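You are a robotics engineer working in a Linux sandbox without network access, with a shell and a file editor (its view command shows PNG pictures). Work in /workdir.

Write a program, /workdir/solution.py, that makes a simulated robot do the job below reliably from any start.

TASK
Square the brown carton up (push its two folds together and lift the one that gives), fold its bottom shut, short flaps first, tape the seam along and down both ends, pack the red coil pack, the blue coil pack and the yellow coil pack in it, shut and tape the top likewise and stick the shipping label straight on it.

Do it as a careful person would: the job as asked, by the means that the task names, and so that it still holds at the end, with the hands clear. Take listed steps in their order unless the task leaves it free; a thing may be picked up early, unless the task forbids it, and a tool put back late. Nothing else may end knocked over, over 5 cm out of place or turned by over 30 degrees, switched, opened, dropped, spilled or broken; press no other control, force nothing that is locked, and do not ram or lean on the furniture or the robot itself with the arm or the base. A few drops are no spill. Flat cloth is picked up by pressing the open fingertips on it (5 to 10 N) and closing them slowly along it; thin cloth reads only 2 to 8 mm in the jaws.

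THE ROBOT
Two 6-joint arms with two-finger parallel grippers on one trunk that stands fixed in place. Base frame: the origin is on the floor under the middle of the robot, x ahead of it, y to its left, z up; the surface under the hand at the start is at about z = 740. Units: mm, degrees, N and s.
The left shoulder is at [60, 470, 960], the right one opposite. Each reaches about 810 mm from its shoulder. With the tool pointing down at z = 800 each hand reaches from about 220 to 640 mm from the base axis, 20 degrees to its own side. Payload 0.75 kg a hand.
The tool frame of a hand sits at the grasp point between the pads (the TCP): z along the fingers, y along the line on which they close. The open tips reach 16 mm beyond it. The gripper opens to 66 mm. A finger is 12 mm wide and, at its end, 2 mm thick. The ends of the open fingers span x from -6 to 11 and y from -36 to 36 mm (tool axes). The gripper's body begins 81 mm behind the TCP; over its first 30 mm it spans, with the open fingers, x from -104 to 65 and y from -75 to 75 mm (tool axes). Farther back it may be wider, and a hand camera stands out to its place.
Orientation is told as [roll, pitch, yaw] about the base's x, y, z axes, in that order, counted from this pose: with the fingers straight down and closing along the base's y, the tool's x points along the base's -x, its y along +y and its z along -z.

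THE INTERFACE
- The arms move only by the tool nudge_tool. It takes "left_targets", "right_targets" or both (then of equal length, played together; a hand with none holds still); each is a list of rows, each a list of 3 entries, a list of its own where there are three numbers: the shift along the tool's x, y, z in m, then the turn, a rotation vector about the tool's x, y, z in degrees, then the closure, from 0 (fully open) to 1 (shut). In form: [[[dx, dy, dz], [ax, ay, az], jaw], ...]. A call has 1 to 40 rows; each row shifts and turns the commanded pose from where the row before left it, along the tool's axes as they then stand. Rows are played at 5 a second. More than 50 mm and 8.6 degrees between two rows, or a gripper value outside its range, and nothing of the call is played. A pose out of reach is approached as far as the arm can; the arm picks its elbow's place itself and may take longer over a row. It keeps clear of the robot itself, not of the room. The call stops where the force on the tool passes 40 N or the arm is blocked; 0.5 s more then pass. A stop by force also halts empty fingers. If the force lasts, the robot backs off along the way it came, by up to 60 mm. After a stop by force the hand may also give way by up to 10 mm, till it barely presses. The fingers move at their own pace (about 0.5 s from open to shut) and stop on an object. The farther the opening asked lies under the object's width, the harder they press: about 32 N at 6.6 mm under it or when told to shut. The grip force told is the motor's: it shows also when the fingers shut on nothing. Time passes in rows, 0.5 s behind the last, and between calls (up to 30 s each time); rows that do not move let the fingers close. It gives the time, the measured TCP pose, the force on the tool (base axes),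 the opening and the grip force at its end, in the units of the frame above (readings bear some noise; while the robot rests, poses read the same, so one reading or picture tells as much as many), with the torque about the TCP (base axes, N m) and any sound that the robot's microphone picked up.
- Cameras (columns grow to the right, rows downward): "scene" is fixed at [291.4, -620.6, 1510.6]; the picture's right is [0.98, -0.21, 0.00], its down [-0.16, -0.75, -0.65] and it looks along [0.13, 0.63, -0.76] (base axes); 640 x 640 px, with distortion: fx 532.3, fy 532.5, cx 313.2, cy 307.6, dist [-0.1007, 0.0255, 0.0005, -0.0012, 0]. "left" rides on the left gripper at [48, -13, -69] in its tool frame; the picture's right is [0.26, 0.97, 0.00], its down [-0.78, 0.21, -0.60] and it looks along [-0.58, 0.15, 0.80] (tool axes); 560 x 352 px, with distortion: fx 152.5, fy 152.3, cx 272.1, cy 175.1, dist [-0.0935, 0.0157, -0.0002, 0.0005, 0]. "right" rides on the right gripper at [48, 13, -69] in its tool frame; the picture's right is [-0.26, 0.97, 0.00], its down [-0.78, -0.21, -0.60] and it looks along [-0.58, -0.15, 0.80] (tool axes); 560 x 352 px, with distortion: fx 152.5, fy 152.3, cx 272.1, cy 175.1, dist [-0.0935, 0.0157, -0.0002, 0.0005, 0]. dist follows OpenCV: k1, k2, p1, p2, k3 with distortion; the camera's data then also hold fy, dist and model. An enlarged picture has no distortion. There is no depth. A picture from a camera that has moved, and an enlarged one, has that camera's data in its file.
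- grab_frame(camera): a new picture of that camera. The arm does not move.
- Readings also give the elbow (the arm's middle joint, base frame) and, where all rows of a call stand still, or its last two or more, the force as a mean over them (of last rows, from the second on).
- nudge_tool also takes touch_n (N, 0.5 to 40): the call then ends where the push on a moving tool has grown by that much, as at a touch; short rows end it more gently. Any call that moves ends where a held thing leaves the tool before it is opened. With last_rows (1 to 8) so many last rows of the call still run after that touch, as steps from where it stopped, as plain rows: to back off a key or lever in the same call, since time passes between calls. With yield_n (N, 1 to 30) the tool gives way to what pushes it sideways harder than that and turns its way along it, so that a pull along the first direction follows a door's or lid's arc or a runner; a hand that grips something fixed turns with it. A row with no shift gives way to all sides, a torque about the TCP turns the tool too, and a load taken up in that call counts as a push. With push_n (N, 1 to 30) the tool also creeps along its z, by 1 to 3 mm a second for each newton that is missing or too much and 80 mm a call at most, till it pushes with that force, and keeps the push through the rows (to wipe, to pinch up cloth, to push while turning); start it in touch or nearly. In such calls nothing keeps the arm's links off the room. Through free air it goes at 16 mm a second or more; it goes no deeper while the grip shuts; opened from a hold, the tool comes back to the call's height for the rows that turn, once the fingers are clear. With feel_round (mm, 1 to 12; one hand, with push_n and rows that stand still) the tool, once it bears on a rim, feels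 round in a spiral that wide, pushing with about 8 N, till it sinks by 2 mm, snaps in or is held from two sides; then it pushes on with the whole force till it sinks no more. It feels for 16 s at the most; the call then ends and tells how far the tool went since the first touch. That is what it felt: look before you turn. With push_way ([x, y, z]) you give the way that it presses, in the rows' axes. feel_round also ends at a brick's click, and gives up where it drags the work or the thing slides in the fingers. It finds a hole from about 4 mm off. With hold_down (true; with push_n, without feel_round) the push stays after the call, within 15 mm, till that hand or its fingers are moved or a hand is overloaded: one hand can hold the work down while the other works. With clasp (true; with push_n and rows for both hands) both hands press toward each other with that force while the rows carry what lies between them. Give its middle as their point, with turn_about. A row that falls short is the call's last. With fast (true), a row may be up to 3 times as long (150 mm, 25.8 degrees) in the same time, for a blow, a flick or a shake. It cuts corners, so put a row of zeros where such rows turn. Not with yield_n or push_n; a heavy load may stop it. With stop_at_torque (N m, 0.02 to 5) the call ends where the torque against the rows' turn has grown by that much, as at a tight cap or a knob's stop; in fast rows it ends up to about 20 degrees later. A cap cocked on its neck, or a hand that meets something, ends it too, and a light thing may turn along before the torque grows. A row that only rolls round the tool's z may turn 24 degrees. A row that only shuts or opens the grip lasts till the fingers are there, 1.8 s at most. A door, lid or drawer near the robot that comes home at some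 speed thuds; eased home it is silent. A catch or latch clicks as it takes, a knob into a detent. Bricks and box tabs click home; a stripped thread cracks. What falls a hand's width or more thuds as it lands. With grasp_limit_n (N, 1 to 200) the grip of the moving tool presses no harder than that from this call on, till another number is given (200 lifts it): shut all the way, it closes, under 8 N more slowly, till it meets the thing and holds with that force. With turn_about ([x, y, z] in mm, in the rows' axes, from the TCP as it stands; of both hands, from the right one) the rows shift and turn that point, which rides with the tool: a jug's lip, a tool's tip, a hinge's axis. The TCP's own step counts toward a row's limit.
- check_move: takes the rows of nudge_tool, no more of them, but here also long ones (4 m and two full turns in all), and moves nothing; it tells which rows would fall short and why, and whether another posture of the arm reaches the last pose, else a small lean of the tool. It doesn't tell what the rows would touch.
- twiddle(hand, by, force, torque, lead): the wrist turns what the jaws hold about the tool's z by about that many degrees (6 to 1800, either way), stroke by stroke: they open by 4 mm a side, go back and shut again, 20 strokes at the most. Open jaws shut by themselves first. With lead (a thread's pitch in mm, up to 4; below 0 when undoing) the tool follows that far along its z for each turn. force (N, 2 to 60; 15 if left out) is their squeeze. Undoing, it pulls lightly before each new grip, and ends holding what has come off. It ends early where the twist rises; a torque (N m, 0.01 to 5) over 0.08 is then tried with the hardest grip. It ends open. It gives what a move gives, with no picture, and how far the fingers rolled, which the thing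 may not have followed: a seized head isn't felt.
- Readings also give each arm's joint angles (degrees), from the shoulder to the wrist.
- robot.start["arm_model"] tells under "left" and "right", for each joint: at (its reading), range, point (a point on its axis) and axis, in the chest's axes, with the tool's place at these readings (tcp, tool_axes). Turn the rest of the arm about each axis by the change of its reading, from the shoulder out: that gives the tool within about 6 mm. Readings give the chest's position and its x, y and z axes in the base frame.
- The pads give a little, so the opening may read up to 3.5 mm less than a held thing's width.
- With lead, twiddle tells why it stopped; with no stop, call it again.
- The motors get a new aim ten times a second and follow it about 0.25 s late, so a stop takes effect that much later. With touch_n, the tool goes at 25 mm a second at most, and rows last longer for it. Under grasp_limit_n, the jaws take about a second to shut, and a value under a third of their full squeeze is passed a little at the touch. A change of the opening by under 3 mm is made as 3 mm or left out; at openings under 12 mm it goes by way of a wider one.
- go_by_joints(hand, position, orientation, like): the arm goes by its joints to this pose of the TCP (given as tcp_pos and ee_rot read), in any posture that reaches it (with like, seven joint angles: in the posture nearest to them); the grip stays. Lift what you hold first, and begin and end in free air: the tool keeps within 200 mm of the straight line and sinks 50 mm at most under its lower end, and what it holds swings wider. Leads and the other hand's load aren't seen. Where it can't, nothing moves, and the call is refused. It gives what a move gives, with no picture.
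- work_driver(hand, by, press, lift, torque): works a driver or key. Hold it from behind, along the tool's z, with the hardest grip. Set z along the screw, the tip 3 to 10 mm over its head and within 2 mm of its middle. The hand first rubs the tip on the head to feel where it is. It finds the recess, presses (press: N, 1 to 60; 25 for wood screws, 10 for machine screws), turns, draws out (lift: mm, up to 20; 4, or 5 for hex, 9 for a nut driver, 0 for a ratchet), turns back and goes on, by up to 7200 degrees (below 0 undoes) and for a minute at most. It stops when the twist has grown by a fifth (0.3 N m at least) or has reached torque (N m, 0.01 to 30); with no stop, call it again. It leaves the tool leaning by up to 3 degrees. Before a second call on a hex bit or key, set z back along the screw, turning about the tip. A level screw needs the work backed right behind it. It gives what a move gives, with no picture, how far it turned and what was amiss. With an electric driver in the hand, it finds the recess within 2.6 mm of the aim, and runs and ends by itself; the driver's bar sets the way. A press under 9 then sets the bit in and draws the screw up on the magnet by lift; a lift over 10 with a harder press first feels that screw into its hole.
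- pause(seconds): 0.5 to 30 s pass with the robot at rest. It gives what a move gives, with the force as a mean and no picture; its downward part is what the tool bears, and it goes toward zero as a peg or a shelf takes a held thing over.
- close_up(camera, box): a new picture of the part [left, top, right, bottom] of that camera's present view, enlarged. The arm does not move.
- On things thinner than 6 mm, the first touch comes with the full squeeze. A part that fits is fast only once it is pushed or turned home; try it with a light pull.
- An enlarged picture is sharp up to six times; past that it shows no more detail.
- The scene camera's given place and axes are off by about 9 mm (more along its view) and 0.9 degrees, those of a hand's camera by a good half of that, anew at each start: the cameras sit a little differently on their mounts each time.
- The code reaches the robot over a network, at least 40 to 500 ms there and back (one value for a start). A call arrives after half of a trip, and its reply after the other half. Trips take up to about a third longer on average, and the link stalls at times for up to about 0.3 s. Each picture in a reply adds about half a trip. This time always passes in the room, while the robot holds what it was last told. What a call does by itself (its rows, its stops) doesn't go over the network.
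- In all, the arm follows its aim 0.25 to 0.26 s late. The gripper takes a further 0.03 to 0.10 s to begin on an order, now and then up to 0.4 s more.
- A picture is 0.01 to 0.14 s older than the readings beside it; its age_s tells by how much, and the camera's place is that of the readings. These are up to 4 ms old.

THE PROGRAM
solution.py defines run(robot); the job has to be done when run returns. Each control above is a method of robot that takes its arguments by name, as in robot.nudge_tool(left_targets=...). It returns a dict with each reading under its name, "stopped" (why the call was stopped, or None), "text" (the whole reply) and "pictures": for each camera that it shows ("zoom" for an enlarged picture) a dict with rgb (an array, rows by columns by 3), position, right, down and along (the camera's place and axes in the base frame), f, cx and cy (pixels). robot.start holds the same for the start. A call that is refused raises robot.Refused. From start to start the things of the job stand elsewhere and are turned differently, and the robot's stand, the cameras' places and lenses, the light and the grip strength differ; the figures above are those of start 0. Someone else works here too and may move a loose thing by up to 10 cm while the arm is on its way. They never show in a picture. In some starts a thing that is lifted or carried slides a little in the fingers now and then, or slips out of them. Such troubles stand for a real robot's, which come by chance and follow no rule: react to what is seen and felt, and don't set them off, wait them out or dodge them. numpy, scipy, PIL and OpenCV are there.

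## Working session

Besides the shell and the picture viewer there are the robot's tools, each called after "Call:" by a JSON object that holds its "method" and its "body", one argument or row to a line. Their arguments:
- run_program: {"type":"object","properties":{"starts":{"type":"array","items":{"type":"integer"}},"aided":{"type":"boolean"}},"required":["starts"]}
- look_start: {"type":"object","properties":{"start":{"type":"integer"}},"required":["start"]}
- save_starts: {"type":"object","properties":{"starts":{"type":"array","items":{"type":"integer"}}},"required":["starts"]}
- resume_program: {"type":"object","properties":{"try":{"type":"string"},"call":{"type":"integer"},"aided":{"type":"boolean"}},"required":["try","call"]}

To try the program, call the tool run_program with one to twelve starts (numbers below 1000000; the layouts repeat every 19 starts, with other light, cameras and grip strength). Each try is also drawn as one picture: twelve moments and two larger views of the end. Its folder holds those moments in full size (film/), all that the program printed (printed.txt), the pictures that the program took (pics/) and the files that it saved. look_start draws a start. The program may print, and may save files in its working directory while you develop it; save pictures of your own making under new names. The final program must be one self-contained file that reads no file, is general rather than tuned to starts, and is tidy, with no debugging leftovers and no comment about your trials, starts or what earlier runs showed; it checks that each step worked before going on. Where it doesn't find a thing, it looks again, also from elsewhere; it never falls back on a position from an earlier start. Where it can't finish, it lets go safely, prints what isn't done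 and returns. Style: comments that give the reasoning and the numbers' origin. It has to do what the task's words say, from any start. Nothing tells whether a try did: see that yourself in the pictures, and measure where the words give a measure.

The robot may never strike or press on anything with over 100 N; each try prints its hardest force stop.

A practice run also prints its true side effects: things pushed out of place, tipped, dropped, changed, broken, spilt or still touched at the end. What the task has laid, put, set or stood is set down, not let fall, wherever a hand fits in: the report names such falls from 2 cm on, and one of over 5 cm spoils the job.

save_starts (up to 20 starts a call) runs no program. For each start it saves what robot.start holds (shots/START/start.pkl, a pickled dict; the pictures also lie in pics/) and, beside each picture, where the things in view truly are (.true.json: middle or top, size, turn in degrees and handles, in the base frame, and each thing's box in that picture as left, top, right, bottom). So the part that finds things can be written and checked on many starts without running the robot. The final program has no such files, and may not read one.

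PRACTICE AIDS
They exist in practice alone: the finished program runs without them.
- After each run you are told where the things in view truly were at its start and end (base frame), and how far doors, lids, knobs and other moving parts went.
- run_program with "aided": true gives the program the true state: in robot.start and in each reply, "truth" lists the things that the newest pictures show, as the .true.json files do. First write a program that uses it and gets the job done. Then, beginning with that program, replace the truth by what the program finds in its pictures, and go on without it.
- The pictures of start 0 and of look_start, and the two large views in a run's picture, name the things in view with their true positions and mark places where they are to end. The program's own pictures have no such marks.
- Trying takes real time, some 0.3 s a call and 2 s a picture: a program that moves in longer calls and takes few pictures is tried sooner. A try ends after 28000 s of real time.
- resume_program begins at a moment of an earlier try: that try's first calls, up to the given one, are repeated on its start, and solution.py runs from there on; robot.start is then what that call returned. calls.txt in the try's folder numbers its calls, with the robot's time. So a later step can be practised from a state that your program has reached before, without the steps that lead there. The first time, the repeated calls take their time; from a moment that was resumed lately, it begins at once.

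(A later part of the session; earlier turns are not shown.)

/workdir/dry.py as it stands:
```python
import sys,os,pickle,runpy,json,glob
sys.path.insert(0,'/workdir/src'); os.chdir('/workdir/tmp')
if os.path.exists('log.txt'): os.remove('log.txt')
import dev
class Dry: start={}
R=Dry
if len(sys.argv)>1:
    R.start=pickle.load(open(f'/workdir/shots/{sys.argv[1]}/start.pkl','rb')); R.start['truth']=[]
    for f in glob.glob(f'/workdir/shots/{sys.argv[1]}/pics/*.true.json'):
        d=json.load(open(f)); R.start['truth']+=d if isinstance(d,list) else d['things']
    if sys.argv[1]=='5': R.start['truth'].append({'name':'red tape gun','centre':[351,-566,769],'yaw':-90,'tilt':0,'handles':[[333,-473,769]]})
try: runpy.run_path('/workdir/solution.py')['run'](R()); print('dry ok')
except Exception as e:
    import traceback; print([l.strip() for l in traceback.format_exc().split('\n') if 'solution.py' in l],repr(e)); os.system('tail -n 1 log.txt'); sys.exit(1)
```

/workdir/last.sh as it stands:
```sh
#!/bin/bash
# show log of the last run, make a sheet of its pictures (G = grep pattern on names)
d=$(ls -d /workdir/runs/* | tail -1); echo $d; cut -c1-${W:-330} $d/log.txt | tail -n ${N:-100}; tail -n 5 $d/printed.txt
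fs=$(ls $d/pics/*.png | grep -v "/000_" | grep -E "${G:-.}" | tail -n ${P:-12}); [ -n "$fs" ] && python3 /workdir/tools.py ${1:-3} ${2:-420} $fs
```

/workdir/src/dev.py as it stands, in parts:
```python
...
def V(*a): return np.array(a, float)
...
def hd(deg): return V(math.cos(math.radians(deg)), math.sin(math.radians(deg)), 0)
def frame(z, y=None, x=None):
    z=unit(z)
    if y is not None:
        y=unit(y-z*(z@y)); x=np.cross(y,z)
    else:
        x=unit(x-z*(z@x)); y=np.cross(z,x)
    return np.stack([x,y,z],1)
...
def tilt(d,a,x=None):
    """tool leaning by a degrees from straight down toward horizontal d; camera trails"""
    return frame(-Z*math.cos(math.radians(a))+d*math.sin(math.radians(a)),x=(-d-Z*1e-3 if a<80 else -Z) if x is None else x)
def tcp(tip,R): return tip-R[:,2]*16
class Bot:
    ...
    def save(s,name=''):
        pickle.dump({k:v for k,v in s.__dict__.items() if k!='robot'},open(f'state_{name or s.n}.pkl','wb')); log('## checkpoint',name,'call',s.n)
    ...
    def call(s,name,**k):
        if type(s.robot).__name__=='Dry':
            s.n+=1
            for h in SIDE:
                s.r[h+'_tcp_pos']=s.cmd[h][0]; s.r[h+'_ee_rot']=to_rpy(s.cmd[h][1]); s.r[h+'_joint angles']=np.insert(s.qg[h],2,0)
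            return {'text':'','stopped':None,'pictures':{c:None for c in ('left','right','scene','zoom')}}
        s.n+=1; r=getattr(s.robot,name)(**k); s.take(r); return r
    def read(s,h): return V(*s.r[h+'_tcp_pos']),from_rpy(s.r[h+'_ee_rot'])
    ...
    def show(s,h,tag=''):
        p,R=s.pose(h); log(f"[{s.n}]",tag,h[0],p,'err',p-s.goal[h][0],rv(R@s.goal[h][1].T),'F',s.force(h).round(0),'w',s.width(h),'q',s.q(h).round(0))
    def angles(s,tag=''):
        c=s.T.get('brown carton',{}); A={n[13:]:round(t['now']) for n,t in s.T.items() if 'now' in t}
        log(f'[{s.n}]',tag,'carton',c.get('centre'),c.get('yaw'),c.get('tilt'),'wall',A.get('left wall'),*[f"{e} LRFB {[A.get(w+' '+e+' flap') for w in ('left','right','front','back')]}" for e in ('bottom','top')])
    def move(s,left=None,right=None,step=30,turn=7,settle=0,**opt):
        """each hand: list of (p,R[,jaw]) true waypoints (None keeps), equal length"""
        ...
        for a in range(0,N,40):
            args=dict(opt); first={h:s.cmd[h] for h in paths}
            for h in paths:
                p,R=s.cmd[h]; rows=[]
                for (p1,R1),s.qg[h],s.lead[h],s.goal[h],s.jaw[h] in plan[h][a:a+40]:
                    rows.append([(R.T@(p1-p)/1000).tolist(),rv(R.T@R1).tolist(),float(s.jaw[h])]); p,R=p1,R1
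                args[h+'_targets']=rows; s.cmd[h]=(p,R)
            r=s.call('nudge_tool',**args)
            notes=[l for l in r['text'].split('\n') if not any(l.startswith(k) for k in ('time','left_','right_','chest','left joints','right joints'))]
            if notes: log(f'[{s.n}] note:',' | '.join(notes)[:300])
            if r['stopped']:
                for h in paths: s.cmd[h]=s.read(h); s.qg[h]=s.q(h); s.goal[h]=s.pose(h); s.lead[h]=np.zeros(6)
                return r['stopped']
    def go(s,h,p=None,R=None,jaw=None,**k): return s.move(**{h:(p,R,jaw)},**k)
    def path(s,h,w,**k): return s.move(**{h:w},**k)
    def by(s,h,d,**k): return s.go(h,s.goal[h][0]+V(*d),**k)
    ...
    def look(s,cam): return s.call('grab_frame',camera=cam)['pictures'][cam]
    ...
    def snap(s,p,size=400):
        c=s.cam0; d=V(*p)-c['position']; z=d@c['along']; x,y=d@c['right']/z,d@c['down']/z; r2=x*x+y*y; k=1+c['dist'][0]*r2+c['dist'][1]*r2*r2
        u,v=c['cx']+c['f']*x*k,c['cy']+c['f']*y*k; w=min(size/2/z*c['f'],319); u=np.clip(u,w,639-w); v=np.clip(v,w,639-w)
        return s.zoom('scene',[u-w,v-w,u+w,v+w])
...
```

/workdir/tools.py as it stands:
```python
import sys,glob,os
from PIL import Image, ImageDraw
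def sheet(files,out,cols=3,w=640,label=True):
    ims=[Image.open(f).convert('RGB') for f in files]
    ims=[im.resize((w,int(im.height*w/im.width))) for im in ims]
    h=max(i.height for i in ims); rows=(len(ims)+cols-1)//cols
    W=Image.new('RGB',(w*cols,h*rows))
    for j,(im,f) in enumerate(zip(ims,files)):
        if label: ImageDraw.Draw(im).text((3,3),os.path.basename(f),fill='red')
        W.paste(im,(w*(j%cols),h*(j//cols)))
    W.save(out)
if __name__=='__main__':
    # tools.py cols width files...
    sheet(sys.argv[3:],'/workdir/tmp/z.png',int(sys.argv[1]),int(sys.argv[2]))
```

Call:
{"method": "resume_program", "body": {
  "try": "016_start5",
  "call": 40,
  "aided": true
}}

```text
start 5: the program ran to its end; ended at 91 s after 19 calls; force stops 0; side effects: order gun is still touched; picture: runs/022_start5/film.png
truly, at the start (base frame, mm): brown carton middle [412.0, -144.0, 742.0], turned -83.0 degrees; red coil pack middle [423.0, 302.0, 766.0], turned -88.0 degrees; brown carton inside top [368.0, -150.0, 819.0], turned -83.0 degrees; blue coil pack middle [425.0, 214.0, 766.0], turned -90.0 degrees; yellow coil pack middle [426.0, 126.0, 766.0], turned -87.0 degrees; shipping label middle [619.0, -307.0, 815.0], turned -84.0 degrees; grey pack tray middle [425.0, 214.0, 747.0], turned -89.0 degrees; brown carton front bottom flap middle [324.0, -156.0, 742.0], turned to 0.0 degrees (shut 90.0, open 0.0); brown carton left bottom flap middle [324.0, -121.0, 749.0], turned to 0.0 degrees (shut 90.0, open 0.0); brown carton left wall middle [408.0, -110.0, 749.0], turned to 2.0 degrees (shut 90.0, open 0.0); brown carton back bottom flap middle [344.0, -305.0, 751.0], turned to 0.2 degrees (shut 90.0, open 0.0); brown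 carton back wall middle [432.0, -293.0, 751.0], turned to 178.0 degrees (shut 90.0, open 0.0); blue work shirt middle [625.0, 288.0, 784.0], its own corners (two of the hem, then the upper outer ends) [[533.0, 280.0, 743.0], [636.0, 306.0, 742.0], [545.0, 164.0, 752.0], [558.0, 347.0, 741.0]], the middle of its top edge [734.0, 257.0, 745.0], 12% lying open; brown carton right wall middle [436.0, -328.0, 744.0], turned to 2.0 degrees (shut 90.0, open 0.0); brown carton left top flap middle [492.0, -99.0, 749.0], turned to 0.0 degrees (shut 90.0, open 0.0); brown carton front top flap middle [501.0, -133.0, 742.0], turned to 0.0 degrees (shut 90.0, open 0.0)
truly, at the end (base frame, mm): brown carton middle [412.0, -144.0, 742.0], turned -83.0 degrees; red coil pack middle [423.0, 302.0, 766.0], turned -88.0 degrees; brown carton inside top [368.0, -150.0, 819.0], turned -83.0 degrees; blue coil pack middle [425.0, 214.0, 766.0], turned -90.0 degrees; yellow coil pack middle [426.0, 126.0, 766.0], turned -87.0 degrees; shipping label middle [619.0, -307.0, 815.0], turned -84.0 degrees; red tape gun middle [408.0, -221.0, 906.0], turned -49.0 degrees; brown carton left wall middle [408.0, -110.0, 748.0], turned to 2.0 degrees (shut 90.0, open 0.0); brown carton front bottom flap middle [324.0, -156.0, 742.0], turned to -0.0 degrees (shut 90.0, open 0.0); brown carton left bottom flap middle [324.0, -121.0, 748.0], turned to 0.0 degrees (shut 90.0, open 0.0); brown carton back wall middle [432.0, -293.0, 751.0], turned to 178.0 degrees (shut 90.0, open 0.0); brown carton back bottom flap middle [344.0, -305.0, 751.0], turned to 0.3 degrees (shut 90.0, open 0.0); brown carton front top flap middle [501.0, -133.0, 742.0], turned to 0.0 degrees (shut 90.0, open 0.0); brown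 carton left top flap middle [492.0, -99.0, 748.0], turned to 0.0 degrees (shut 90.0, open 0.0); brown carton right wall middle [436.0, -328.0, 744.0], turned to 2.0 degrees (shut 90.0, open 0.0); brown carton back top flap middle [520.0, -282.0, 750.0], turned to 0.4 degrees (shut 90.0, open 0.0)
truly, parts that move: brown carton front bottom flap turns from 90 (shut) to 0 (open) degrees: 0 at the start, 0 to 0 on the way, -0 at the end; brown carton left bottom flap turns from 90 (shut) to 0 (open) degrees: 0 at the start, 0 to 0 on the way, 0 at the end; brown carton left wall turns from 90 (shut) to 0 (open) degrees: 2 at the start, 2 to 2 on the way, 2 at the end; brown carton back bottom flap turns from 90 (shut) to 0 (open) degrees: 0.2 at the start, 0.2 to 0.3 on the way, 0.3 at the end; brown carton back wall turns from 90 (shut) to 0 (open) degrees: 178 at the start, 178 to 178 on the way, 178 at the end; brown carton right wall turns from 90 (shut) to 0 (open) degrees: 2 at the start, 2 to 2 on the way, 2 at the end; brown carton left top flap turns from 90 (shut) to 0 (open) degrees: 0 at the start, 0 to 0 on the way, 0 at the end; brown carton front top flap turns from 90 (shut) to 0 (open) degrees: 0 at the start, 0 to 0 on the way, 0 at the end
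```

```bash
cd /workdir && G="zoom" P=3 ./last.sh 3 450
```

```text
/workdir/runs/022_start5
resumed /workdir/runs/016_start5/state_above.pkl 40
[44]  gun [ 446. -268.  956.] -50.0 90 in tool [ 47.4 -18.5  20.7] phi 40 yaw 1 w 21.8 F [10.  9. -9.] err [ 0.6 -0.5 -0.7]
    roller [-0.  -4.  68.6] w [-44.2 -36.4   0.1] [432.0, -293.0, 751.0]
[46]  gun [ 446. -265.  887.] -50.0 90 in tool [ 46.6 -18.5  20.6] phi 41 yaw 0 w 21.8 F [1. 2. 2.] err [ 0.2  1.7 -0.5]
    roller [ 1.8 -0.9  0.4] w [-43.7 -37.1   0.1] [432.0, -293.0, 751.0]
[48]  gun [ 444. -267.  883.] -50.0 90 in tool [ 46.7 -19.1  20.2] phi 41 yaw 0 w 21.8 F [2. 0. 4.] err [-1.6  0.2 -5.5]
    roller [-0.5 -5.3 -2.5] w [-43.7 -37.    0.8] [432.0, -293.0, 749.0]
## checkpoint hard call 49
[51]  gun [ 434. -254.  882.] -50.0 89 in tool [ 46.  -19.5  21.3] phi 42 yaw -1 w 21.8 F [-4. -9.  5.] err [ 0.2 -2.4 -7.2]
    roller [-8.5  6.  -1.5] w [-43.3 -37.5   1.1] [432.0, -293.0, 749.0]
[53]  gun [ 415. -232.  882.] -50.0 89 in tool [ 46.1 -18.8  21.6] phi 42 yaw 0 w 21.8 F [ -2. -10.   4.] err [ 0.5 -3.6 -6.7]
    roller [-28.3  28.8  -2.4] w [-43.3 -37.5   1.2] [432.0, -293.0, 749.0]
[56]  gun [ 432. -252.  906.] -49.0 90 in tool [ 46.3 -19.   21.1] phi 42 yaw -1 w 21.8 F [ 1.  1. -4.] err [-0.1 -2.3 -3.8]
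    roller [-37.8  42.5  -0.6] w [-43.  -37.8   0.3] [432.0, -293.0, 749.0]
[58]  gun [ 408. -221.  906.] -49.0 90 in tool [ 45.7 -19.   21. ] phi 42 yaw -1 w 22.1 F [ -3. -10.   4.] err [ 1.3 -2.2 -4.6]
    roller [-60.9  72.7  -0.3] w [-43.1 -37.8   0.2] [432.0, -293.0, 751.0]
['red coil pack', 'blue coil pack', 'yellow coil pack', 'shipping label', 'grey pack tray', 'blue work shirt', 'red tape gun', 'grey work shirt', 'label feeder']
```

View /workdir/tmp/z.png

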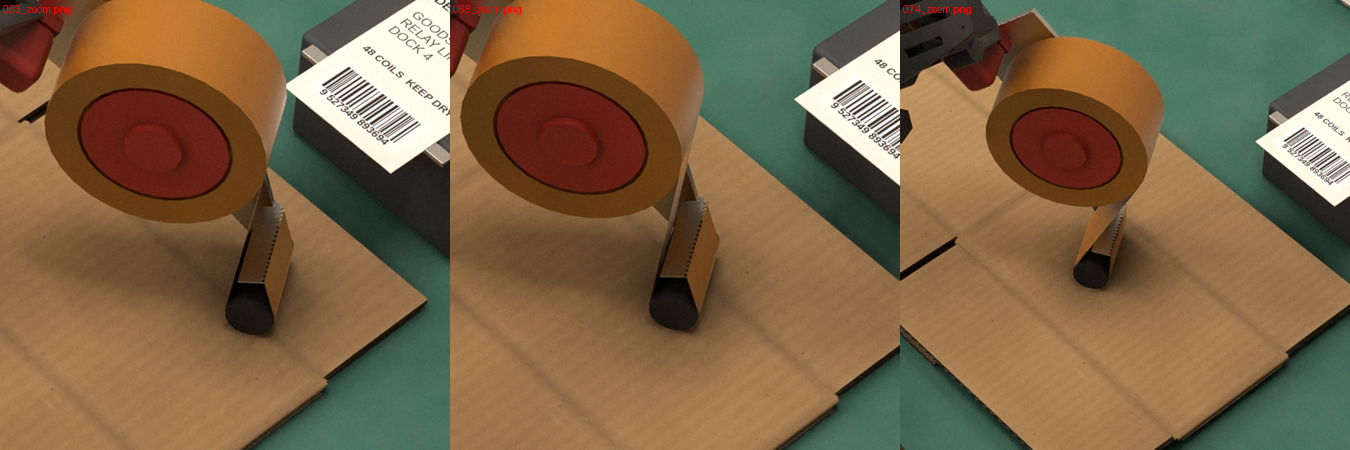

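```bash
cd /workdir
cat > solution.py <<'E'
import sys; sys.path.insert(0,'/workdir/src')
from dev import *
def run(robot):
    b=Bot(robot,start=5)
    c=b.T['brown carton']; e=hd(c['yaw']); f=np.cross(Z,e); O=V(*c['centre']); O[2]=740
    A=O-110*e; B=O+110*e+3*Z; C=O+260*e
    RL=tilt(e,40)
    def hand(el): 
        el=math.radians(el); return frame(-e*math.cos(el)-Z*math.sin(el),x=f)
    def low(tip,el,w):
        R=hand(el); n=R[:,1]*np.sign(R[2,1]); return tip+n*w/2-R[:,2]*16,R,1-w/66
    def straddle(th,au=35,al=28):
        t=math.radians(th); d=e*math.cos(t)+Z*math.sin(t); n=e*math.sin(t)-Z*math.cos(t); Cc=B+150*d
        if th<38: return low(Cc+n*3-(e*math.cos(math.radians(38))+Z*math.sin(math.radians(38)))*min(al,10+th),38,30)
        U=Cc-au*e+Z*2; L=Cc-al*d+2*n; g=U-L; return low(L,math.degrees(math.atan2(-g@e,g@Z)),np.linalg.norm(g))
    b.move(left=(tcp(A-e*15+Z*70,RL),RL),right=low(C+e*12+Z*70,42,30))
    b.move(left=(tcp(A-e*7+Z*4,RL),RL),right=low(C+e*10+Z*2,42,30),step=10); b.show('left'); b.show('right')
    b.push['right']=(-Z*3,V(0,0,16))
    b.go('right',*low(C-e*16+Z*1,42,30),step=4); b.show('right'); b.angles(); b.look('right')
    del b.push['right']
    b.path('right',[straddle(t) for t in range(10,41,5)],step=8); b.show('right'); b.angles(); b.look('right')
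    b.push['right']=(-Z*4-e*4,V(0,0,16))
    b.path('right',[straddle(t) for t in range(45,66,5)],step=8); b.show('right'); b.angles()
    b.push['right']=(-Z*10-e*5,V(0,0,16))
    b.path('right',[straddle(t) for t in range(70,81,5)],step=8); b.show('right'); b.angles(); b.snap(O+Z*80,500); b.save('80')
    b.by('left',-e*25+Z*30); b.by('left',-e*120+Z*140); b.angles('left gone')
    b.push['right']=(-Z*8-e*2,V(0,0,16))
    for a0,a1 in ((85,100),(105,120),(125,135)):
        b.path('right',[straddle(t) for t in range(a0,a1+1,5)],step=8); b.show('right'); b.angles()
    b.snap(O+Z*60,550); del b.push['right']
    b.path('right',[straddle(t) for t in range(130,89,-5)],step=8); b.angles()
    b.by('right',e*40+Z*40); b.angles('released')
    b.call('pause',seconds=10); b.angles('10s'); b.snap(O+Z*60,550); b.save('sq')
E
python3 dry.py 5
```

```text
!! ik trouble right 3 8 [ 418.7 -198.7  885.9] [ 23.4  19.4 104.3  38.9  53.5 173.4] [ 24.6  19.7 103.6  37.6  53.  175.5]
["try: runpy.run_path('/workdir/solution.py')['run'](R()); print('dry ok')", 'File "/workdir/solution.py", line 29, in run'] RuntimeError('ik')
```

```bash
cd /workdir && sed -i 's/x=f)/x=-f)/' solution.py; python3 dry.py 5
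```

```text
dry ok
```

Call:
{"method": "run_program", "body": {
  "starts": [5],
  "aided": true
}}

```text
start 5: the program ran to its end; ended at 42 s after 19 calls; force stops 1, the hardest at 40 N; side effects: none; picture: runs/023_start5/film.png
truly, at the start (base frame, mm): brown carton middle [412.0, -144.0, 742.0], turned -83.0 degrees; red coil pack middle [423.0, 302.0, 766.0], turned -88.0 degrees; brown carton inside top [368.0, -150.0, 819.0], turned -83.0 degrees; blue coil pack middle [425.0, 214.0, 766.0], turned -90.0 degrees; yellow coil pack middle [426.0, 126.0, 766.0], turned -87.0 degrees; shipping label middle [619.0, -307.0, 815.0], turned -84.0 degrees; grey pack tray middle [425.0, 214.0, 747.0], turned -89.0 degrees; brown carton front bottom flap middle [324.0, -156.0, 742.0], turned to 0.0 degrees (shut 90.0, open 0.0); brown carton left bottom flap middle [324.0, -121.0, 749.0], turned to 0.0 degrees (shut 90.0, open 0.0); brown carton left wall middle [408.0, -110.0, 749.0], turned to 2.0 degrees (shut 90.0, open 0.0); brown carton back bottom flap middle [344.0, -305.0, 751.0], turned to 0.2 degrees (shut 90.0, open 0.0); brown carton back wall middle [432.0, -293.0, 751.0], turned to 178.0 degrees (shut 90.0, open 0.0); blue work shirt middle [625.0, 288.0, 784.0], its own corners (two of the hem, then the upper outer ends) [[533.0, 280.0, 743.0], [636.0, 306.0, 742.0], [545.0, 164.0, 752.0], [558.0, 347.0, 741.0]], the middle of its top edge [734.0, 257.0, 745.0], 12% lying open; brown carton right wall middle [436.0, -328.0, 744.0], turned to 2.0 degrees (shut 90.0, open 0.0); brown carton left top flap middle [492.0, -99.0, 749.0], turned to 0.0 degrees (shut 90.0, open 0.0); brown carton front top flap middle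 [501.0, -133.0, 742.0], turned to 0.0 degrees (shut 90.0, open 0.0)
truly, at the end (base frame, mm): brown carton middle [403.0, -36.0, 742.0], turned -84.0 degrees; red coil pack middle [419.0, 323.0, 766.0], turned -85.0 degrees; brown carton inside top [359.0, -40.0, 818.0], turned -84.0 degrees; blue coil pack middle [424.0, 235.0, 766.0], turned -88.0 degrees; yellow coil pack middle [428.0, 148.0, 766.0], turned -85.0 degrees; shipping label middle [619.0, -307.0, 815.0], turned -84.0 degrees; brown carton right wall middle [421.0, -220.0, 744.0], turned to 2.0 degrees (shut 90.0, open 0.0); brown carton back wall middle [418.0, -185.0, 751.0], turned to 178.0 degrees (shut 90.0, open 0.0); brown carton right bottom flap middle [337.0, -228.0, 744.0], turned to -0.1 degrees (shut 90.0, open 0.0); grey pack tray middle [424.0, 237.0, 747.0], turned -87.0 degrees; brown carton left wall middle [400.0, -1.0, 748.0], turned to 2.0 degrees (shut 90.0, open 0.0); brown carton right top flap middle [506.0, -212.0, 744.0], turned to 0.0 degrees (shut 90.0, open 0.0); brown carton back bottom flap middle [329.0, -194.0, 751.0], turned to 0.5 degrees (shut 90.0, open 0.0); brown carton back top flap middle [506.0, -176.0, 751.0], turned to 0.4 degrees (shut 90.0, open 0.0); brown carton left bottom flap middle [315.0, -9.0, 748.0], turned to 0.2 degrees (shut 90.0, open 0.0); brown carton left top flap middle [484.0, 7.0, 748.0], turned to 0.4 degrees (shut 90.0, open 0.0)
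truly, parts that move: brown carton front bottom flap turns from 90 (shut) to 0 (open) degrees: 0 at the start, 0 to 0 on the way, 0 at the end; brown carton left bottom flap turns from 90 (shut) to 0 (open) degrees: 0 at the start, 0 to 0.2 on the way, 0.2 at the end; brown carton left wall turns from 90 (shut) to 0 (open) degrees: 2 at the start, 2 to 2 on the way, 2 at the end; brown carton back bottom flap turns from 90 (shut) to 0 (open) degrees: 0.2 at the start, 0.2 to 0.5 on the way, 0.5 at the end; brown carton back wall turns from 90 (shut) to 0 (open) degrees: 178 at the start, 178 to 178 on the way, 178 at the end; brown carton right wall turns from 90 (shut) to 0 (open) degrees: 2 at the start, 2 to 2 on the way, 2 at the end; brown carton left top flap turns from 90 (shut) to 0 (open) degrees: 0 at the start, 0 to 1.3 on the way, 0.4 at the end; brown carton front top flap turns from 90 (shut) to 0 (open) degrees: 0 at the start, 0 to 0 on the way, 0 at the end
```

```bash
cd /workdir && P=5 ./last.sh 3 450
```

```text
/workdir/runs/023_start5
[2]  l [396.8 -17.  758.8] err [0.3 0.7 2.5] [ 0.  -0.2 -0.1] F [-10.  15.  14.] w 66.0 q [ 48.  48.  85.  62.  25. -87.]
[2]  r [ 444.  -410.1  762.8] err [-1.1  3.7 -1.1] [ 0.8  0.5 -0.2] F [-8. -1.  8.] w 29.9 q [-13.  42. 104.  51.  66. -54.]
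[3]  r [ 443.1 -392.2  762.6] err [ 1.2 -4.2 -0.2] [ 0.5 -0.1 -0.6] F [ 9. -9.  3.] w 29.9 q [-10.  41. 106.  53.  64. -55.]
[3]  carton [410.0, -139.0, 742.0] -82.0 0 wall 2 bottom LRFB [0, None, 0, 0] top LRFB [0, 0, 0, 0]
[5]  r [ 436.2 -350.8  837.1] err [-1.5  2.1 -2.6] [ 0.6  0.4 -0. ] F [ 4. -2. -3.] w 26.3 q [ -6.  32. 109.  58.  72. -50.]
[5]  carton [409.0, -137.0, 770.0] -83.0 15 wall 2 bottom LRFB [0, 0, 0, 0] top LRFB [0, 0, 0, 0]
[7]  r [ 424.6 -302.8  866.1] err [ -7.3   2.9 -11.3] [0.2 2.3 0.4] F [ 9. -2. -6.] w 37.7 q [  3.  24. 111.  55.  66. -37.]
[7]  carton [409.0, -133.0, 785.0] -83.0 23 wall 2 bottom LRFB [0, 0, 0, 0] top LRFB [0, 0, 0, 0]
[8]  r [ 428.8 -291.4  872.8] err [  1.2 -20.3 -16.7] [-1.3  2.  -2.1] F [ -1. -22.   6.] w 43.9 q [  7.  21. 110.  50.  61. -27.]
[8]  carton [410.0, -130.0, 790.0] -83.0 26 wall 2 bottom LRFB [0, 0, 0, 0] top LRFB [0, 0, 0, 0]
## checkpoint 80 call 9
[11] left gone carton [407.0, -109.0, 790.0] -83.0 26 wall 2 bottom LRFB [0, 0, 0, 0] top LRFB [0, 0, 0, 0]
[12]  r [ 414.  -227.1  870.3] err [ -7.7  -4.6 -20.9] [-1.3  2.8  0.4] F [-7. -4. -0.] w 51.2 q [ 19.  21. 107.  42.  56. -13.]
[12]  carton [407.0, -62.0, 790.0] -85.0 26 wall 2 bottom LRFB [0, 0, 0, 0] top LRFB [0, 0, 0, 0]
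[13]  r [ 415.2 -184.9  865.1] err [ -0.7  -8.6 -11.5] [-0.2  2.1 -0.6] F [ -8. -19.  18.] w 61.4 q [ 28.  23. 101.  33.  52.   3.]
[13]  carton [409.0, -16.0, 789.0] -85.0 26 wall 2 bottom LRFB [0, 0, 0, 0] top LRFB [1, 0, 0, 0]
[14] note: stops so far: 1, the hardest at 40 N | stopped in row 6 (right hand): the force on the tool passed its limit at 40 N (the readings are from after the stop); the commanded pose is now the measured one
[14]  r [ 424.9 -166.8  872.9] err [0. 0. 0.] [0. 0. 0.] F [5. 1. 6.] w 63.2 q [31. 24. 97. 28. 52.  9.]
[14]  carton [412.0, -1.0, 792.0] -84.0 28 wall 2 bottom LRFB [0, 0, 0, 0] top LRFB [1, 0, 0, 0]
[16] note: stops so far: 1, the hardest at 40 N
[16]  carton [403.0, -28.0, 780.0] -84.0 21 wall 2 bottom LRFB [0, 0, 0, 0] top LRFB [1, 0, 0, 0]
[17] note: stops so far: 1, the hardest at 40 N
[17] released carton [403.0, -36.0, 742.0] -84.0 0 wall 2 bottom LRFB [0, 0, 0, 0] top LRFB [0, 0, 0, 0]
[18] 10s carton [403.0, -36.0, 742.0] -84.0 0 wall 2 bottom LRFB [0, 0, 0, 0] top LRFB [0, 0, 0, 0]
## checkpoint sq call 19
```

View /workdir/tmp/z.png

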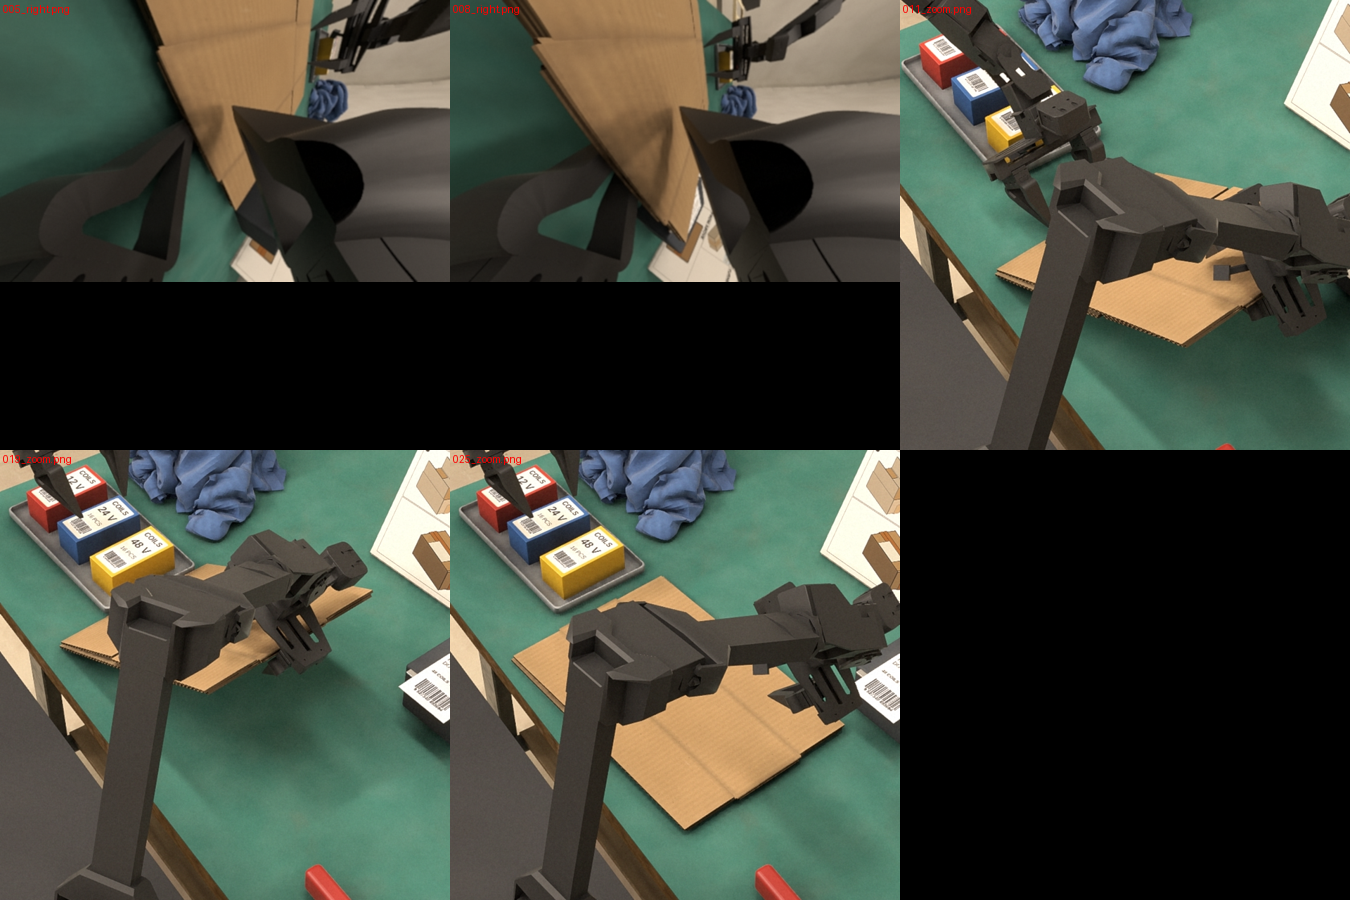

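```bash
cd /workdir && cat > solution.py <<'E'
import sys; sys.path.insert(0,'/workdir/src')
from dev import *
def run(robot):
    b=Bot(robot,start=5)
    c=b.T['brown carton']; e=hd(c['yaw']); f=np.cross(Z,e); O=V(*c['centre']); O[2]=740
    A=O-110*e; B=O+110*e+3*Z; C=O+260*e
    RL=tilt(e,40)
    def hand(el): 
        el=math.radians(el); return frame(-e*math.cos(el)-Z*math.sin(el),x=-f)
    def low(tip,el,w):
        R=hand(el); n=R[:,1]*np.sign(R[2,1]); return tip+n*w/2-R[:,2]*16,R,1-w/66
    def straddle(th,au=40,al=14):
        t=math.radians(th); d=e*math.cos(t)+Z*math.sin(t); n=e*math.sin(t)-Z*math.cos(t); Cc=B+150*d
        if th<70: return low(Cc+e*2+hand(68)[:,2]*min(al,7+th/4),68,np.interp(th,[20,65],[54,42]))
        U=Cc-au*e+Z*2; L=Cc-al*d+2*n; g=U-L; return low(L,math.degrees(math.atan2(-g@e,g@Z)),np.linalg.norm(g))
    def push(F,el): b.push['right']=(-(e*math.cos(math.radians(el))+Z*math.sin(math.radians(el)))*F,V(0,0,16))
    b.move(left=(tcp(A-e*15+Z*70,RL),RL),right=low(C+e*12+Z*70,68,54))
    b.move(left=(tcp(A-e*7+Z*4,RL),RL),right=low(C+e*10+Z*2,68,54),step=10)
    push(8,0); b.go('right',*low(C-e*8+Z*2,68,54),step=4); b.show('right'); b.look('right'); b.angles(); b.show('left')
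    A=V(*b.T['brown carton']['centre'])-110*e; B=A+220*e+Z; b.save('pinch')
    for a0,a1,F,el in ((4,16,10,0),(20,40,10,10),(44,64,10,28),(68,80,12,55)):
        push(F,el); b.path('right',[straddle(t) for t in range(a0,a1+1,4)],step=8); b.show('right'); b.angles()
    b.snap(O+Z*80,500); b.save('80')
    push(12,68); b.go('right',settle=3)
    b.by('left',-e*25+Z*30); b.by('left',-e*120+Z*140); b.angles('left gone')
    for a0,a1,F,el in ((85,100,10,72),(105,120,7,78),(125,135,5,85)):
        push(F,el); b.path('right',[straddle(t) for t in range(a0,a1+1,5)],step=8); b.show('right'); b.angles()
    b.snap(O+Z*60,550); del b.push['right']
    b.path('right',[straddle(t) for t in range(130,89,-5)],step=8); b.angles()
    b.by('right',e*20+Z*50); b.angles('released')
    b.call('pause',seconds=10); b.angles('10s'); b.snap(O+Z*60,550); b.save('sq')
E
python3 dry.py 5
```

```text
dry ok
```

Call:
{"method": "run_program", "body": {
  "starts": [5],
  "aided": true
}}

```text
start 5: the program ran to its end; ended at 47 s after 20 calls; force stops 1, the hardest at 40 N; side effects: pack tray was pushed out of place; picture: runs/024_start5/film.png
truly, at the start (base frame, mm): brown carton middle [412.0, -144.0, 742.0], turned -83.0 degrees; red coil pack middle [423.0, 302.0, 766.0], turned -88.0 degrees; brown carton inside top [368.0, -150.0, 819.0], turned -83.0 degrees; blue coil pack middle [425.0, 214.0, 766.0], turned -90.0 degrees; yellow coil pack middle [426.0, 126.0, 766.0], turned -87.0 degrees; shipping label middle [619.0, -307.0, 815.0], turned -84.0 degrees; grey pack tray middle [425.0, 214.0, 747.0], turned -89.0 degrees; brown carton front bottom flap middle [324.0, -156.0, 742.0], turned to 0.0 degrees (shut 90.0, open 0.0); brown carton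 left bottom flap middle [324.0, -121.0, 749.0], turned to 0.0 degrees (shut 90.0, open 0.0); brown carton left wall middle [408.0, -110.0, 749.0], turned to 2.0 degrees (shut 90.0, open 0.0); brown carton back bottom flap middle [344.0, -305.0, 751.0], turned to 0.2 degrees (shut 90.0, open 0.0); brown carton back wall middle [432.0, -293.0, 751.0], turned to 178.0 degrees (shut 90.0, open 0.0); blue work shirt middle [625.0, 288.0, 784.0], its own corners (two of the hem, then the upper outer ends) [[533.0, 280.0, 743.0], [636.0, 306.0, 742.0], [545.0, 164.0, 752.0], [558.0, 347.0, 741.0]], the middle of its top edge [734.0, 257.0, 745.0], 12% lying open; brown carton right wall middle [436.0, -328.0, 744.0], turned to 2.0 degrees (shut 90.0, open 0.0); brown carton left top flap middle [492.0, -99.0, 749.0], turned to 0.0 degrees (shut 90.0, open 0.0); brown carton front top flap middle [501.0, -133.0, 742.0], turned to 0.0 degrees (shut 90.0, open 0.0)
truly, at the end (base frame, mm): brown carton middle [395.0, 66.0, 742.0], turned -85.0 degrees; red coil pack middle [416.0, 403.0, 766.0], turned -83.0 degrees; brown carton inside top [351.0, 62.0, 818.0], turned -85.0 degrees; blue coil pack middle [424.0, 315.0, 766.0], turned -86.0 degrees; yellow coil pack middle [431.0, 228.0, 766.0], turned -83.0 degrees; shipping label middle [619.0, -307.0, 815.0], turned -84.0 degrees; brown carton left wall middle [392.0, 101.0, 748.0], turned to 2.0 degrees (shut 90.0, open 0.0); brown carton left bottom flap middle [308.0, 94.0, 748.0], turned to 0.2 degrees (shut 90.0, open 0.0); brown carton left top flap middle [477.0, 108.0, 748.0], turned to -0.0 degrees (shut 90.0, open 0.0); brown carton front bottom flap middle [307.0, 58.0, 742.0], turned to 0.1 degrees (shut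 90.0, open 0.0); brown carton front top flap middle [484.0, 73.0, 742.0], turned to 0.4 degrees (shut 90.0, open 0.0); brown carton right wall middle [411.0, -119.0, 744.0], turned to 2.0 degrees (shut 90.0, open 0.0); brown carton right top flap middle [496.0, -111.0, 744.0], turned to 0.0 degrees (shut 90.0, open 0.0); brown carton right bottom flap middle [326.0, -126.0, 744.0], turned to 0.0 degrees (shut 90.0, open 0.0); brown carton back wall middle [408.0, -84.0, 751.0], turned to 178.0 degrees (shut 90.0, open 0.0); grey pack tray middle [423.0, 317.0, 747.0], turned -85.0 degrees
truly, parts that move: brown carton front bottom flap turns from 90 (shut) to 0 (open) degrees: 0 at the start, 0 to 0.1 on the way, 0.1 at the end; brown carton left bottom flap turns from 90 (shut) to 0 (open) degrees: 0 at the start, 0 to 0.2 on the way, 0.2 at the end; brown carton left wall turns from 90 (shut) to 0 (open) degrees: 2 at the start, 2 to 2 on the way, 2 at the end; brown carton back bottom flap turns from 90 (shut) to 0 (open) degrees: 0.2 at the start, 0.2 to 0.4 on the way, 0.4 at the end; brown carton back wall turns from 90 (shut) to 0 (open) degrees: 178 at the start, 178 to 178 on the way, 178 at the end; brown carton right wall turns from 90 (shut) to 0 (open) degrees: 2 at the start, 2 to 2 on the way, 2 at the end; brown carton left top flap turns from 90 (shut) to 0 (open) degrees: 0 at the start, -0.6 to 0 on the way, -0 at the end; brown carton front top flap turns from 90 (shut) to 0 (open) degrees: 0 at the start, 0 to 1.2 on the way, 0.4 at the end
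```

```bash
cd /workdir && P=4 ./last.sh 4 380
```

```text
/workdir/runs/024_start5
[3]  r [ 439.2 -375.4  765.1] err [-1.2 -0.2 -1.8] [ 0.9  0.7 -1. ] F [ 10. -11.   6.] w 55.1 q [  3.  31. 111.  33.  45. -29.]
[4]  carton [412.0, -138.0, 742.0] -83.0 0 wall 2 bottom LRFB [0, None, 0, 0] top LRFB [0, 0, 0, 0]
[4]  l [397.2 -17.3 758.7] err [0.7 0.4 2.4] [-0.1 -0.1  0. ] F [-10.  15.  13.] w 66.0 q [ 48.  48.  85.  62.  25. -87.]
## checkpoint pinch call 4
[5]  r [ 438.2 -373.1  796. ] err [-2.2 -3.8 -3.1] [ 0.4  0.8 -0.8] F [  0. -15.  -8.] w 56.2 q [  3.  26. 111.  31.  49. -25.]
[5]  carton [412.0, -138.0, 751.0] -83.0 5 wall 2 bottom LRFB [0, None, 0, 0] top LRFB [0, 0, 0, 0]
[6]  r [ 436.2 -342.9  848.4] err [-0.8 -1.4 -2. ] [ 0.7  0.4 -0.1] F [ -0. -11.  -0.] w 51.2 q [  7.  20. 109.  28.  54. -17.]
[6]  carton [413.0, -133.0, 775.0] -83.0 18 wall 2 bottom LRFB [0, None, 0, 0] top LRFB [0, 0, 0, 0]
[7]  r [ 439.8 -323.2  887.9] err [  8.5 -27.5   0.3] [-0.4 -0.4 -2.1] F [ -3. -33.   7.] w 45.2 q [ 11.  16. 107.  26.  58.  -8.]
[7]  carton [414.0, -128.0, 789.0] -82.0 26 wall 2 bottom LRFB [0, None, 0, 0] top LRFB [0, 0, 0, 0]
[8] note: stops so far: 1, the hardest at 40 N | stopped in row 5 (right hand): the force on the tool passed its limit at 40 N (the readings are from after the stop); the commanded pose is now the measured one
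[8]  r [ 442.1 -320.9  891.5] err [0. 0. 0.] [0. 0. 0.] F [-2. -2.  0.] w 44.2 q [ 11.  15. 106.  26.  58.  -8.]
[8]  carton [415.0, -127.0, 790.0] -82.0 26 wall 2 bottom LRFB [0, None, 0, 0] top LRFB [0, 0, 0, 0]
## checkpoint 80 call 9
[10] note: stops so far: 1, the hardest at 40 N
[11] note: stops so far: 1, the hardest at 40 N
[12] note: stops so far: 1, the hardest at 40 N
[12] left gone carton [414.0, -125.0, 787.0] -83.0 24 wall 2 bottom LRFB [0, 0, 0, 0] top LRFB [-1, 0, 1, 0]
[13] note: stops so far: 1, the hardest at 40 N
[13]  r [ 420.1 -217.4  877.3] err [ -0.6  -8.5 -22.8] [-1.7  2.7 -1.5] F [ -9. -15.   8.] w 51.0 q [27. 21. 99. 21. 57. 11.]
[13]  carton [395.0, -17.0, 786.0] -83.0 23 wall 2 bottom LRFB [0, 0, 0, 0] top LRFB [-1, 0, 1, 0]
[14] note: stops so far: 1, the hardest at 40 N
[14]  r [ 418.1 -173.4  864.7] err [  3.2 -12.  -19.1] [-2.   1.5 -1.2] F [ -7. -17.   7.] w 55.9 q [34. 26. 93. 15. 57. 21.]
[14]  carton [396.0, 33.0, 780.0] -84.0 20 wall 2 bottom LRFB [0, 0, 0, 0] top LRFB [0, 0, 1, 0]
[15] note: stops so far: 1, the hardest at 40 N
[15]  r [ 416.4 -140.5  849.9] err [  5.3  -9.6 -11.6] [-1.2  0.8 -1.2] F [ -8. -18.  10.] w 59.3 q [39. 30. 88. 11. 57. 28.]
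[15]  carton [396.0, 72.0, 774.0] -85.0 17 wall 2 bottom LRFB [0, 0, 0, 0] top LRFB [0, 0, 1, 0]
[17] note: stops so far: 1, the hardest at 40 N
[17]  carton [395.0, 66.0, 742.0] -85.0 0 wall 2 bottom LRFB [0, 0, 0, 0] top LRFB [0, 0, 0, 0]
[18] note: stops so far: 1, the hardest at 40 N
[18] released carton [395.0, 66.0, 742.0] -85.0 0 wall 2 bottom LRFB [0, 0, 0, 0] top LRFB [0, 0, 0, 0]
[19] 10s carton [395.0, 66.0, 742.0] -85.0 0 wall 2 bottom LRFB [0, 0, 0, 0] top LRFB [0, 0, 0, 0]
## checkpoint sq call 20
```

View /workdir/tmp/z.png

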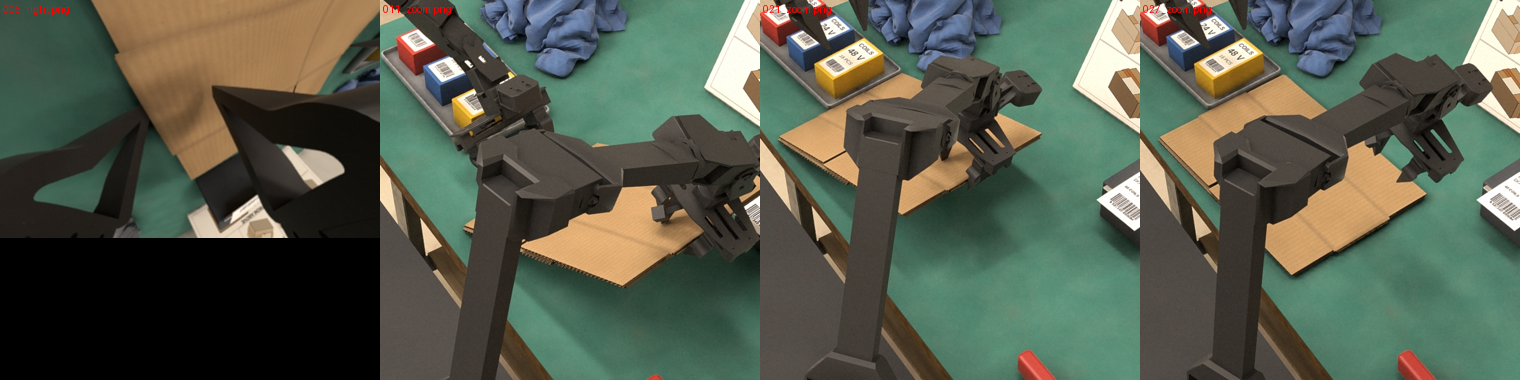

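```bash
cd /workdir && cat runs/008_start5/solution.py | sed -n 4,40p; cut -c1-170 runs/008_start5/log.txt; cut -c1-170 runs/009_start5/log.txt; python3 - <<'E'
s=open('src/dev.py').read()
s=s.replace("('time','left_','right_','chest','left joints','right joints'))]","('time','left_','right_','chest','stops so far')) and l]")
open('src/dev.py','w').write(s)
E
```

```text
    b=Bot(robot,start=5)
    c=b.T['brown carton']; e=hd(c['yaw']); f=np.cross(Z,e); O=V(*c['centre']); O[2]=740
    A=O-110*e; B=O+110*e; C=O+260*e
    RL=tilt(e,25); RR=tilt(-e,35)
    b.move(left=(tcp(A-e*20+Z*50,RL),RL),right=(tcp(C+e*20+Z*50,RR),RR))
    b.move(left=(tcp(A-e*15+Z*4,RL),RL),right=(tcp(C+e*15+Z*5,RR),RR),step=8)
    for h in SIDE: b.show(h); b.look(h)
    b.save()
    b.move(left=(b.goal['left'][0]+e*8,None),right=(b.goal['right'][0]-e*10,None),step=3)
    for i in range(4):
        b.by('right',-e*4,step=3); b.show('right'); b.show('left'); b.angles()
    b.look('right'); b.look('left')
    for i in range(4):
        b.by('right',-e*2+Z*8,step=3); b.show('right'); b.angles()
    b.look('right'); b.snap(O+e*80,550)
    b.save()
[2]  l [395.5 -11.5 758.8] err [-0.4  1.8  0.3] [ 0.5  0.1 -0.3] F [-12.  16.  11.] w 66.0 q [ 51.  50.  75.  22.  37. -48.]
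[3]  r [ 445.2 -422.4  757.8] err [-1.4  3.7 -0.3] [ 0.8  0.6 -0. ] F [-11.  -1.   8.] w 65.8 q [ -10.   37.  106.   42.   56. -137.]
## checkpoint  call 4
[6]  r [ 445.4 -409.   757.5] err [ 0.5  3.1 -0.6] [ 1.   0.3 -0.5] F [10. -3. -1.] w 66.0 q [  -8.   37.  107.   44.   55. -136.]
[6]  l [398.4 -17.9 758.6] err [1.5 3.3 0.1] [ 0.6  0.  -0.4] F [-8. 14.  9.] w 66.0 q [ 51.  51.  72.  21.  38. -47.]
[6]  carton [414.0, -140.0, 742.0] -84.0 0 wall 2 bottom LRFB [0, 0, 0, 0] top LRFB [0, 0, 0, 0]
[7]  r [ 445.5 -406.2  757.6] err [ 1.1  2.  -0.5] [ 0.9  0.4 -0.5] F [ 9. -4. -5.] w 66.0 q [  -7.   37.  107.   44.   55. -136.]
[7]  l [398.6 -18.1 758.7] err [1.6 3.1 0.2] [ 0.6  0.  -0.3] F [-7. 13.  9.] w 66.0 q [ 51.  51.  72.  21.  38. -47.]
[7]  carton [413.0, -137.0, 742.0] -84.0 0 wall 2 bottom LRFB [0, 0, 0, 0] top LRFB [0, 0, 0, 0]
[8]  r [ 445.5 -405.8  757.6] err [ 1.6 -1.5 -0.5] [ 0.7  0.1 -0.9] F [11. -6. -4.] w 66.0 q [  -7.   37.  108.   44.   54. -136.]
[8]  l [398.7 -18.2 758.6] err [1.7 3.  0.1] [ 0.6  0.1 -0.1] F [-6. 12.  8.] w 66.0 q [ 51.  51.  72.  21.  38. -47.]
[8]  carton [414.0, -137.0, 742.0] -84.0 0 wall 2 bottom LRFB [0, 0, 0, 0] top LRFB [0, 0, 0, 0]
[9]  r [ 445.7 -405.4  757.8] err [ 2.2 -5.2 -0.3] [ 0.3 -0.2 -1. ] F [ 12. -11.  -4.] w 66.0 q [  -7.   37.  108.   44.   54. -136.]
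[9]  l [398.8 -18.2 758.6] err [1.8 3.  0.1] [ 0.6  0.1 -0.1] F [-6. 12.  9.] w 66.0 q [ 51.  51.  72.  21.  38. -47.]
[9]  carton [414.0, -137.0, 742.0] -84.0 0 wall 2 bottom LRFB [0, 0, 0, 0] top LRFB [0, 0, 0, 0]
[12]  r [ 443.6 -404.9  762.3] err [ 0.4 -6.6 -3.8] [ 0.2  0.1 -0.8] F [  8. -10. -10.] w 66.0 q [  -7.   36.  108.   44.   54. -135.]
[12]  carton [415.0, -137.0, 743.0] -84.0 0 wall 2 bottom LRFB [0, 0, 0, 0] top LRFB [0, 0, 0, 0]
[13]  r [ 443.9 -404.9  770.5] err [ 0.9 -8.6 -3.6] [ 0.1 -0.1 -0.9] F [ 12. -12. -10.] w 66.0 q [  -7.   34.  109.   43.   55. -134.]
[13]  carton [415.0, -137.0, 745.0] -84.0 1 wall 3 bottom LRFB [0, 0, 0, 0] top LRFB [0, 0, 0, 0]
[14]  r [ 444.1 -403.8  778.4] err [ 1.4 -9.5 -3.8] [ 0.1 -0.1 -0.9] F [ 11. -12.  -9.] w 66.0 q [  -7.   33.  109.   43.   56. -133.]
[14]  carton [415.0, -137.0, 744.0] -84.0 1 wall 7 bottom LRFB [0, 0, 0, 0] top LRFB [0, 0, 0, 0]
[15]  r [ 443.9 -401.8  786.9] err [ 1.4 -9.5 -3.2] [-0.1 -0.1 -0.8] F [ 10. -11.  -8.] w 66.0 q [  -7.   32.  109.   42.   56. -132.]
[15]  carton [415.0, -137.0, 743.0] -84.0 0 wall 13 bottom LRFB [0, 0, 0, 0] top LRFB [0, 0, 0, 0]
## checkpoint  call 17
resumed /workdir/runs/008_start5/state_17.pkl 17
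[ 442.4 -396.6  781.5] [ 442.5 -392.3  790.1]
[18]  r [ 441.6 -377.5  842.1] err [  2.2 -10.7   0.8] [-0.3 -0.3 -0.9] F [  9. -13.  -0.] w 66.0 q [  -3.   23.  110.   40.   60. -124.]
[18]  l [399.4 -17.9 758.7] err [2.4 3.3 0.2] [0.6 0.2 0.1] F [-6. 11. 11.] w 66.0 q [ 51.  51.  72.  21.  38. -46.]
[18]  carton [415.0, -138.0, 743.0] -84.0 0 wall 36 bottom LRFB [0, 0, 0, 0] top LRFB [0, 0, 0, 0]
[19]  r [ 436.9 -324.8  889. ] err [ 2.8 -7.8 10.8] [ 0.3 -0.9 -0.7] F [ -8. -13.  12.] w 66.0 q [   5.   17.  109.   41.   61. -115.]
[19]  l [399.6 -17.7 758.6] err [2.6 3.5 0.1] [0.6 0.2 0.3] F [-7. 13. 11.] w 66.0 q [ 51.  51.  72.  21.  38. -46.]
[19]  carton [415.0, -138.0, 743.0] -84.0 1 wall 64 bottom LRFB [0, 0, 0, 0] top LRFB [0, 0, 0, 0]
[20] note: stops so far: 1, the hardest at 42 N | stopped in row 9 (right hand): the force on the tool passed its limit at 42 N (the readings are from after the stop); th
[20]  r [ 439.1 -305.4  899.1] err [0. 0. 0.] [0. 0. 0.] F [ 0. -1.  1.] w 66.0 q [   8.   16.  108.   40.   60. -111.]
[20]  l [401.8 -16.1 758.6] err [4.8 5.1 0.1] [0.5 0.5 0.7] F [-2.  2.  6.] w 65.3 q [ 51.  51.  72.  21.  38. -46.]
[20]  carton [418.0, -137.0, 743.0] -83.0 1 wall 71 bottom LRFB [0, 0, 0, 0] top LRFB [0, 0, 0, 0]
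## checkpoint 90 call 21
[22] note: stops so far: 2, the hardest at 43 N | stopped in row 6 (right hand): the force on the tool passed its limit at 43 N (the readings are from after the stop); th
[22]  carton [423.0, -135.0, 742.0] -85.0 0 wall 74 bottom LRFB [0, 0, 0, 0] top LRFB [0, 0, 0, 0]
[23] note: stops so far: 2, the hardest at 43 N
[23] released carton [423.0, -134.0, 742.0] -85.0 0 wall 28 bottom LRFB [0, 0, 0, 0] top LRFB [0, 0, 0, 0]
[24] 10s carton [423.0, -134.0, 742.0] -85.0 0 wall 28 bottom LRFB [0, 0, 0, 0] top LRFB [0, 0, 0, 0]
```

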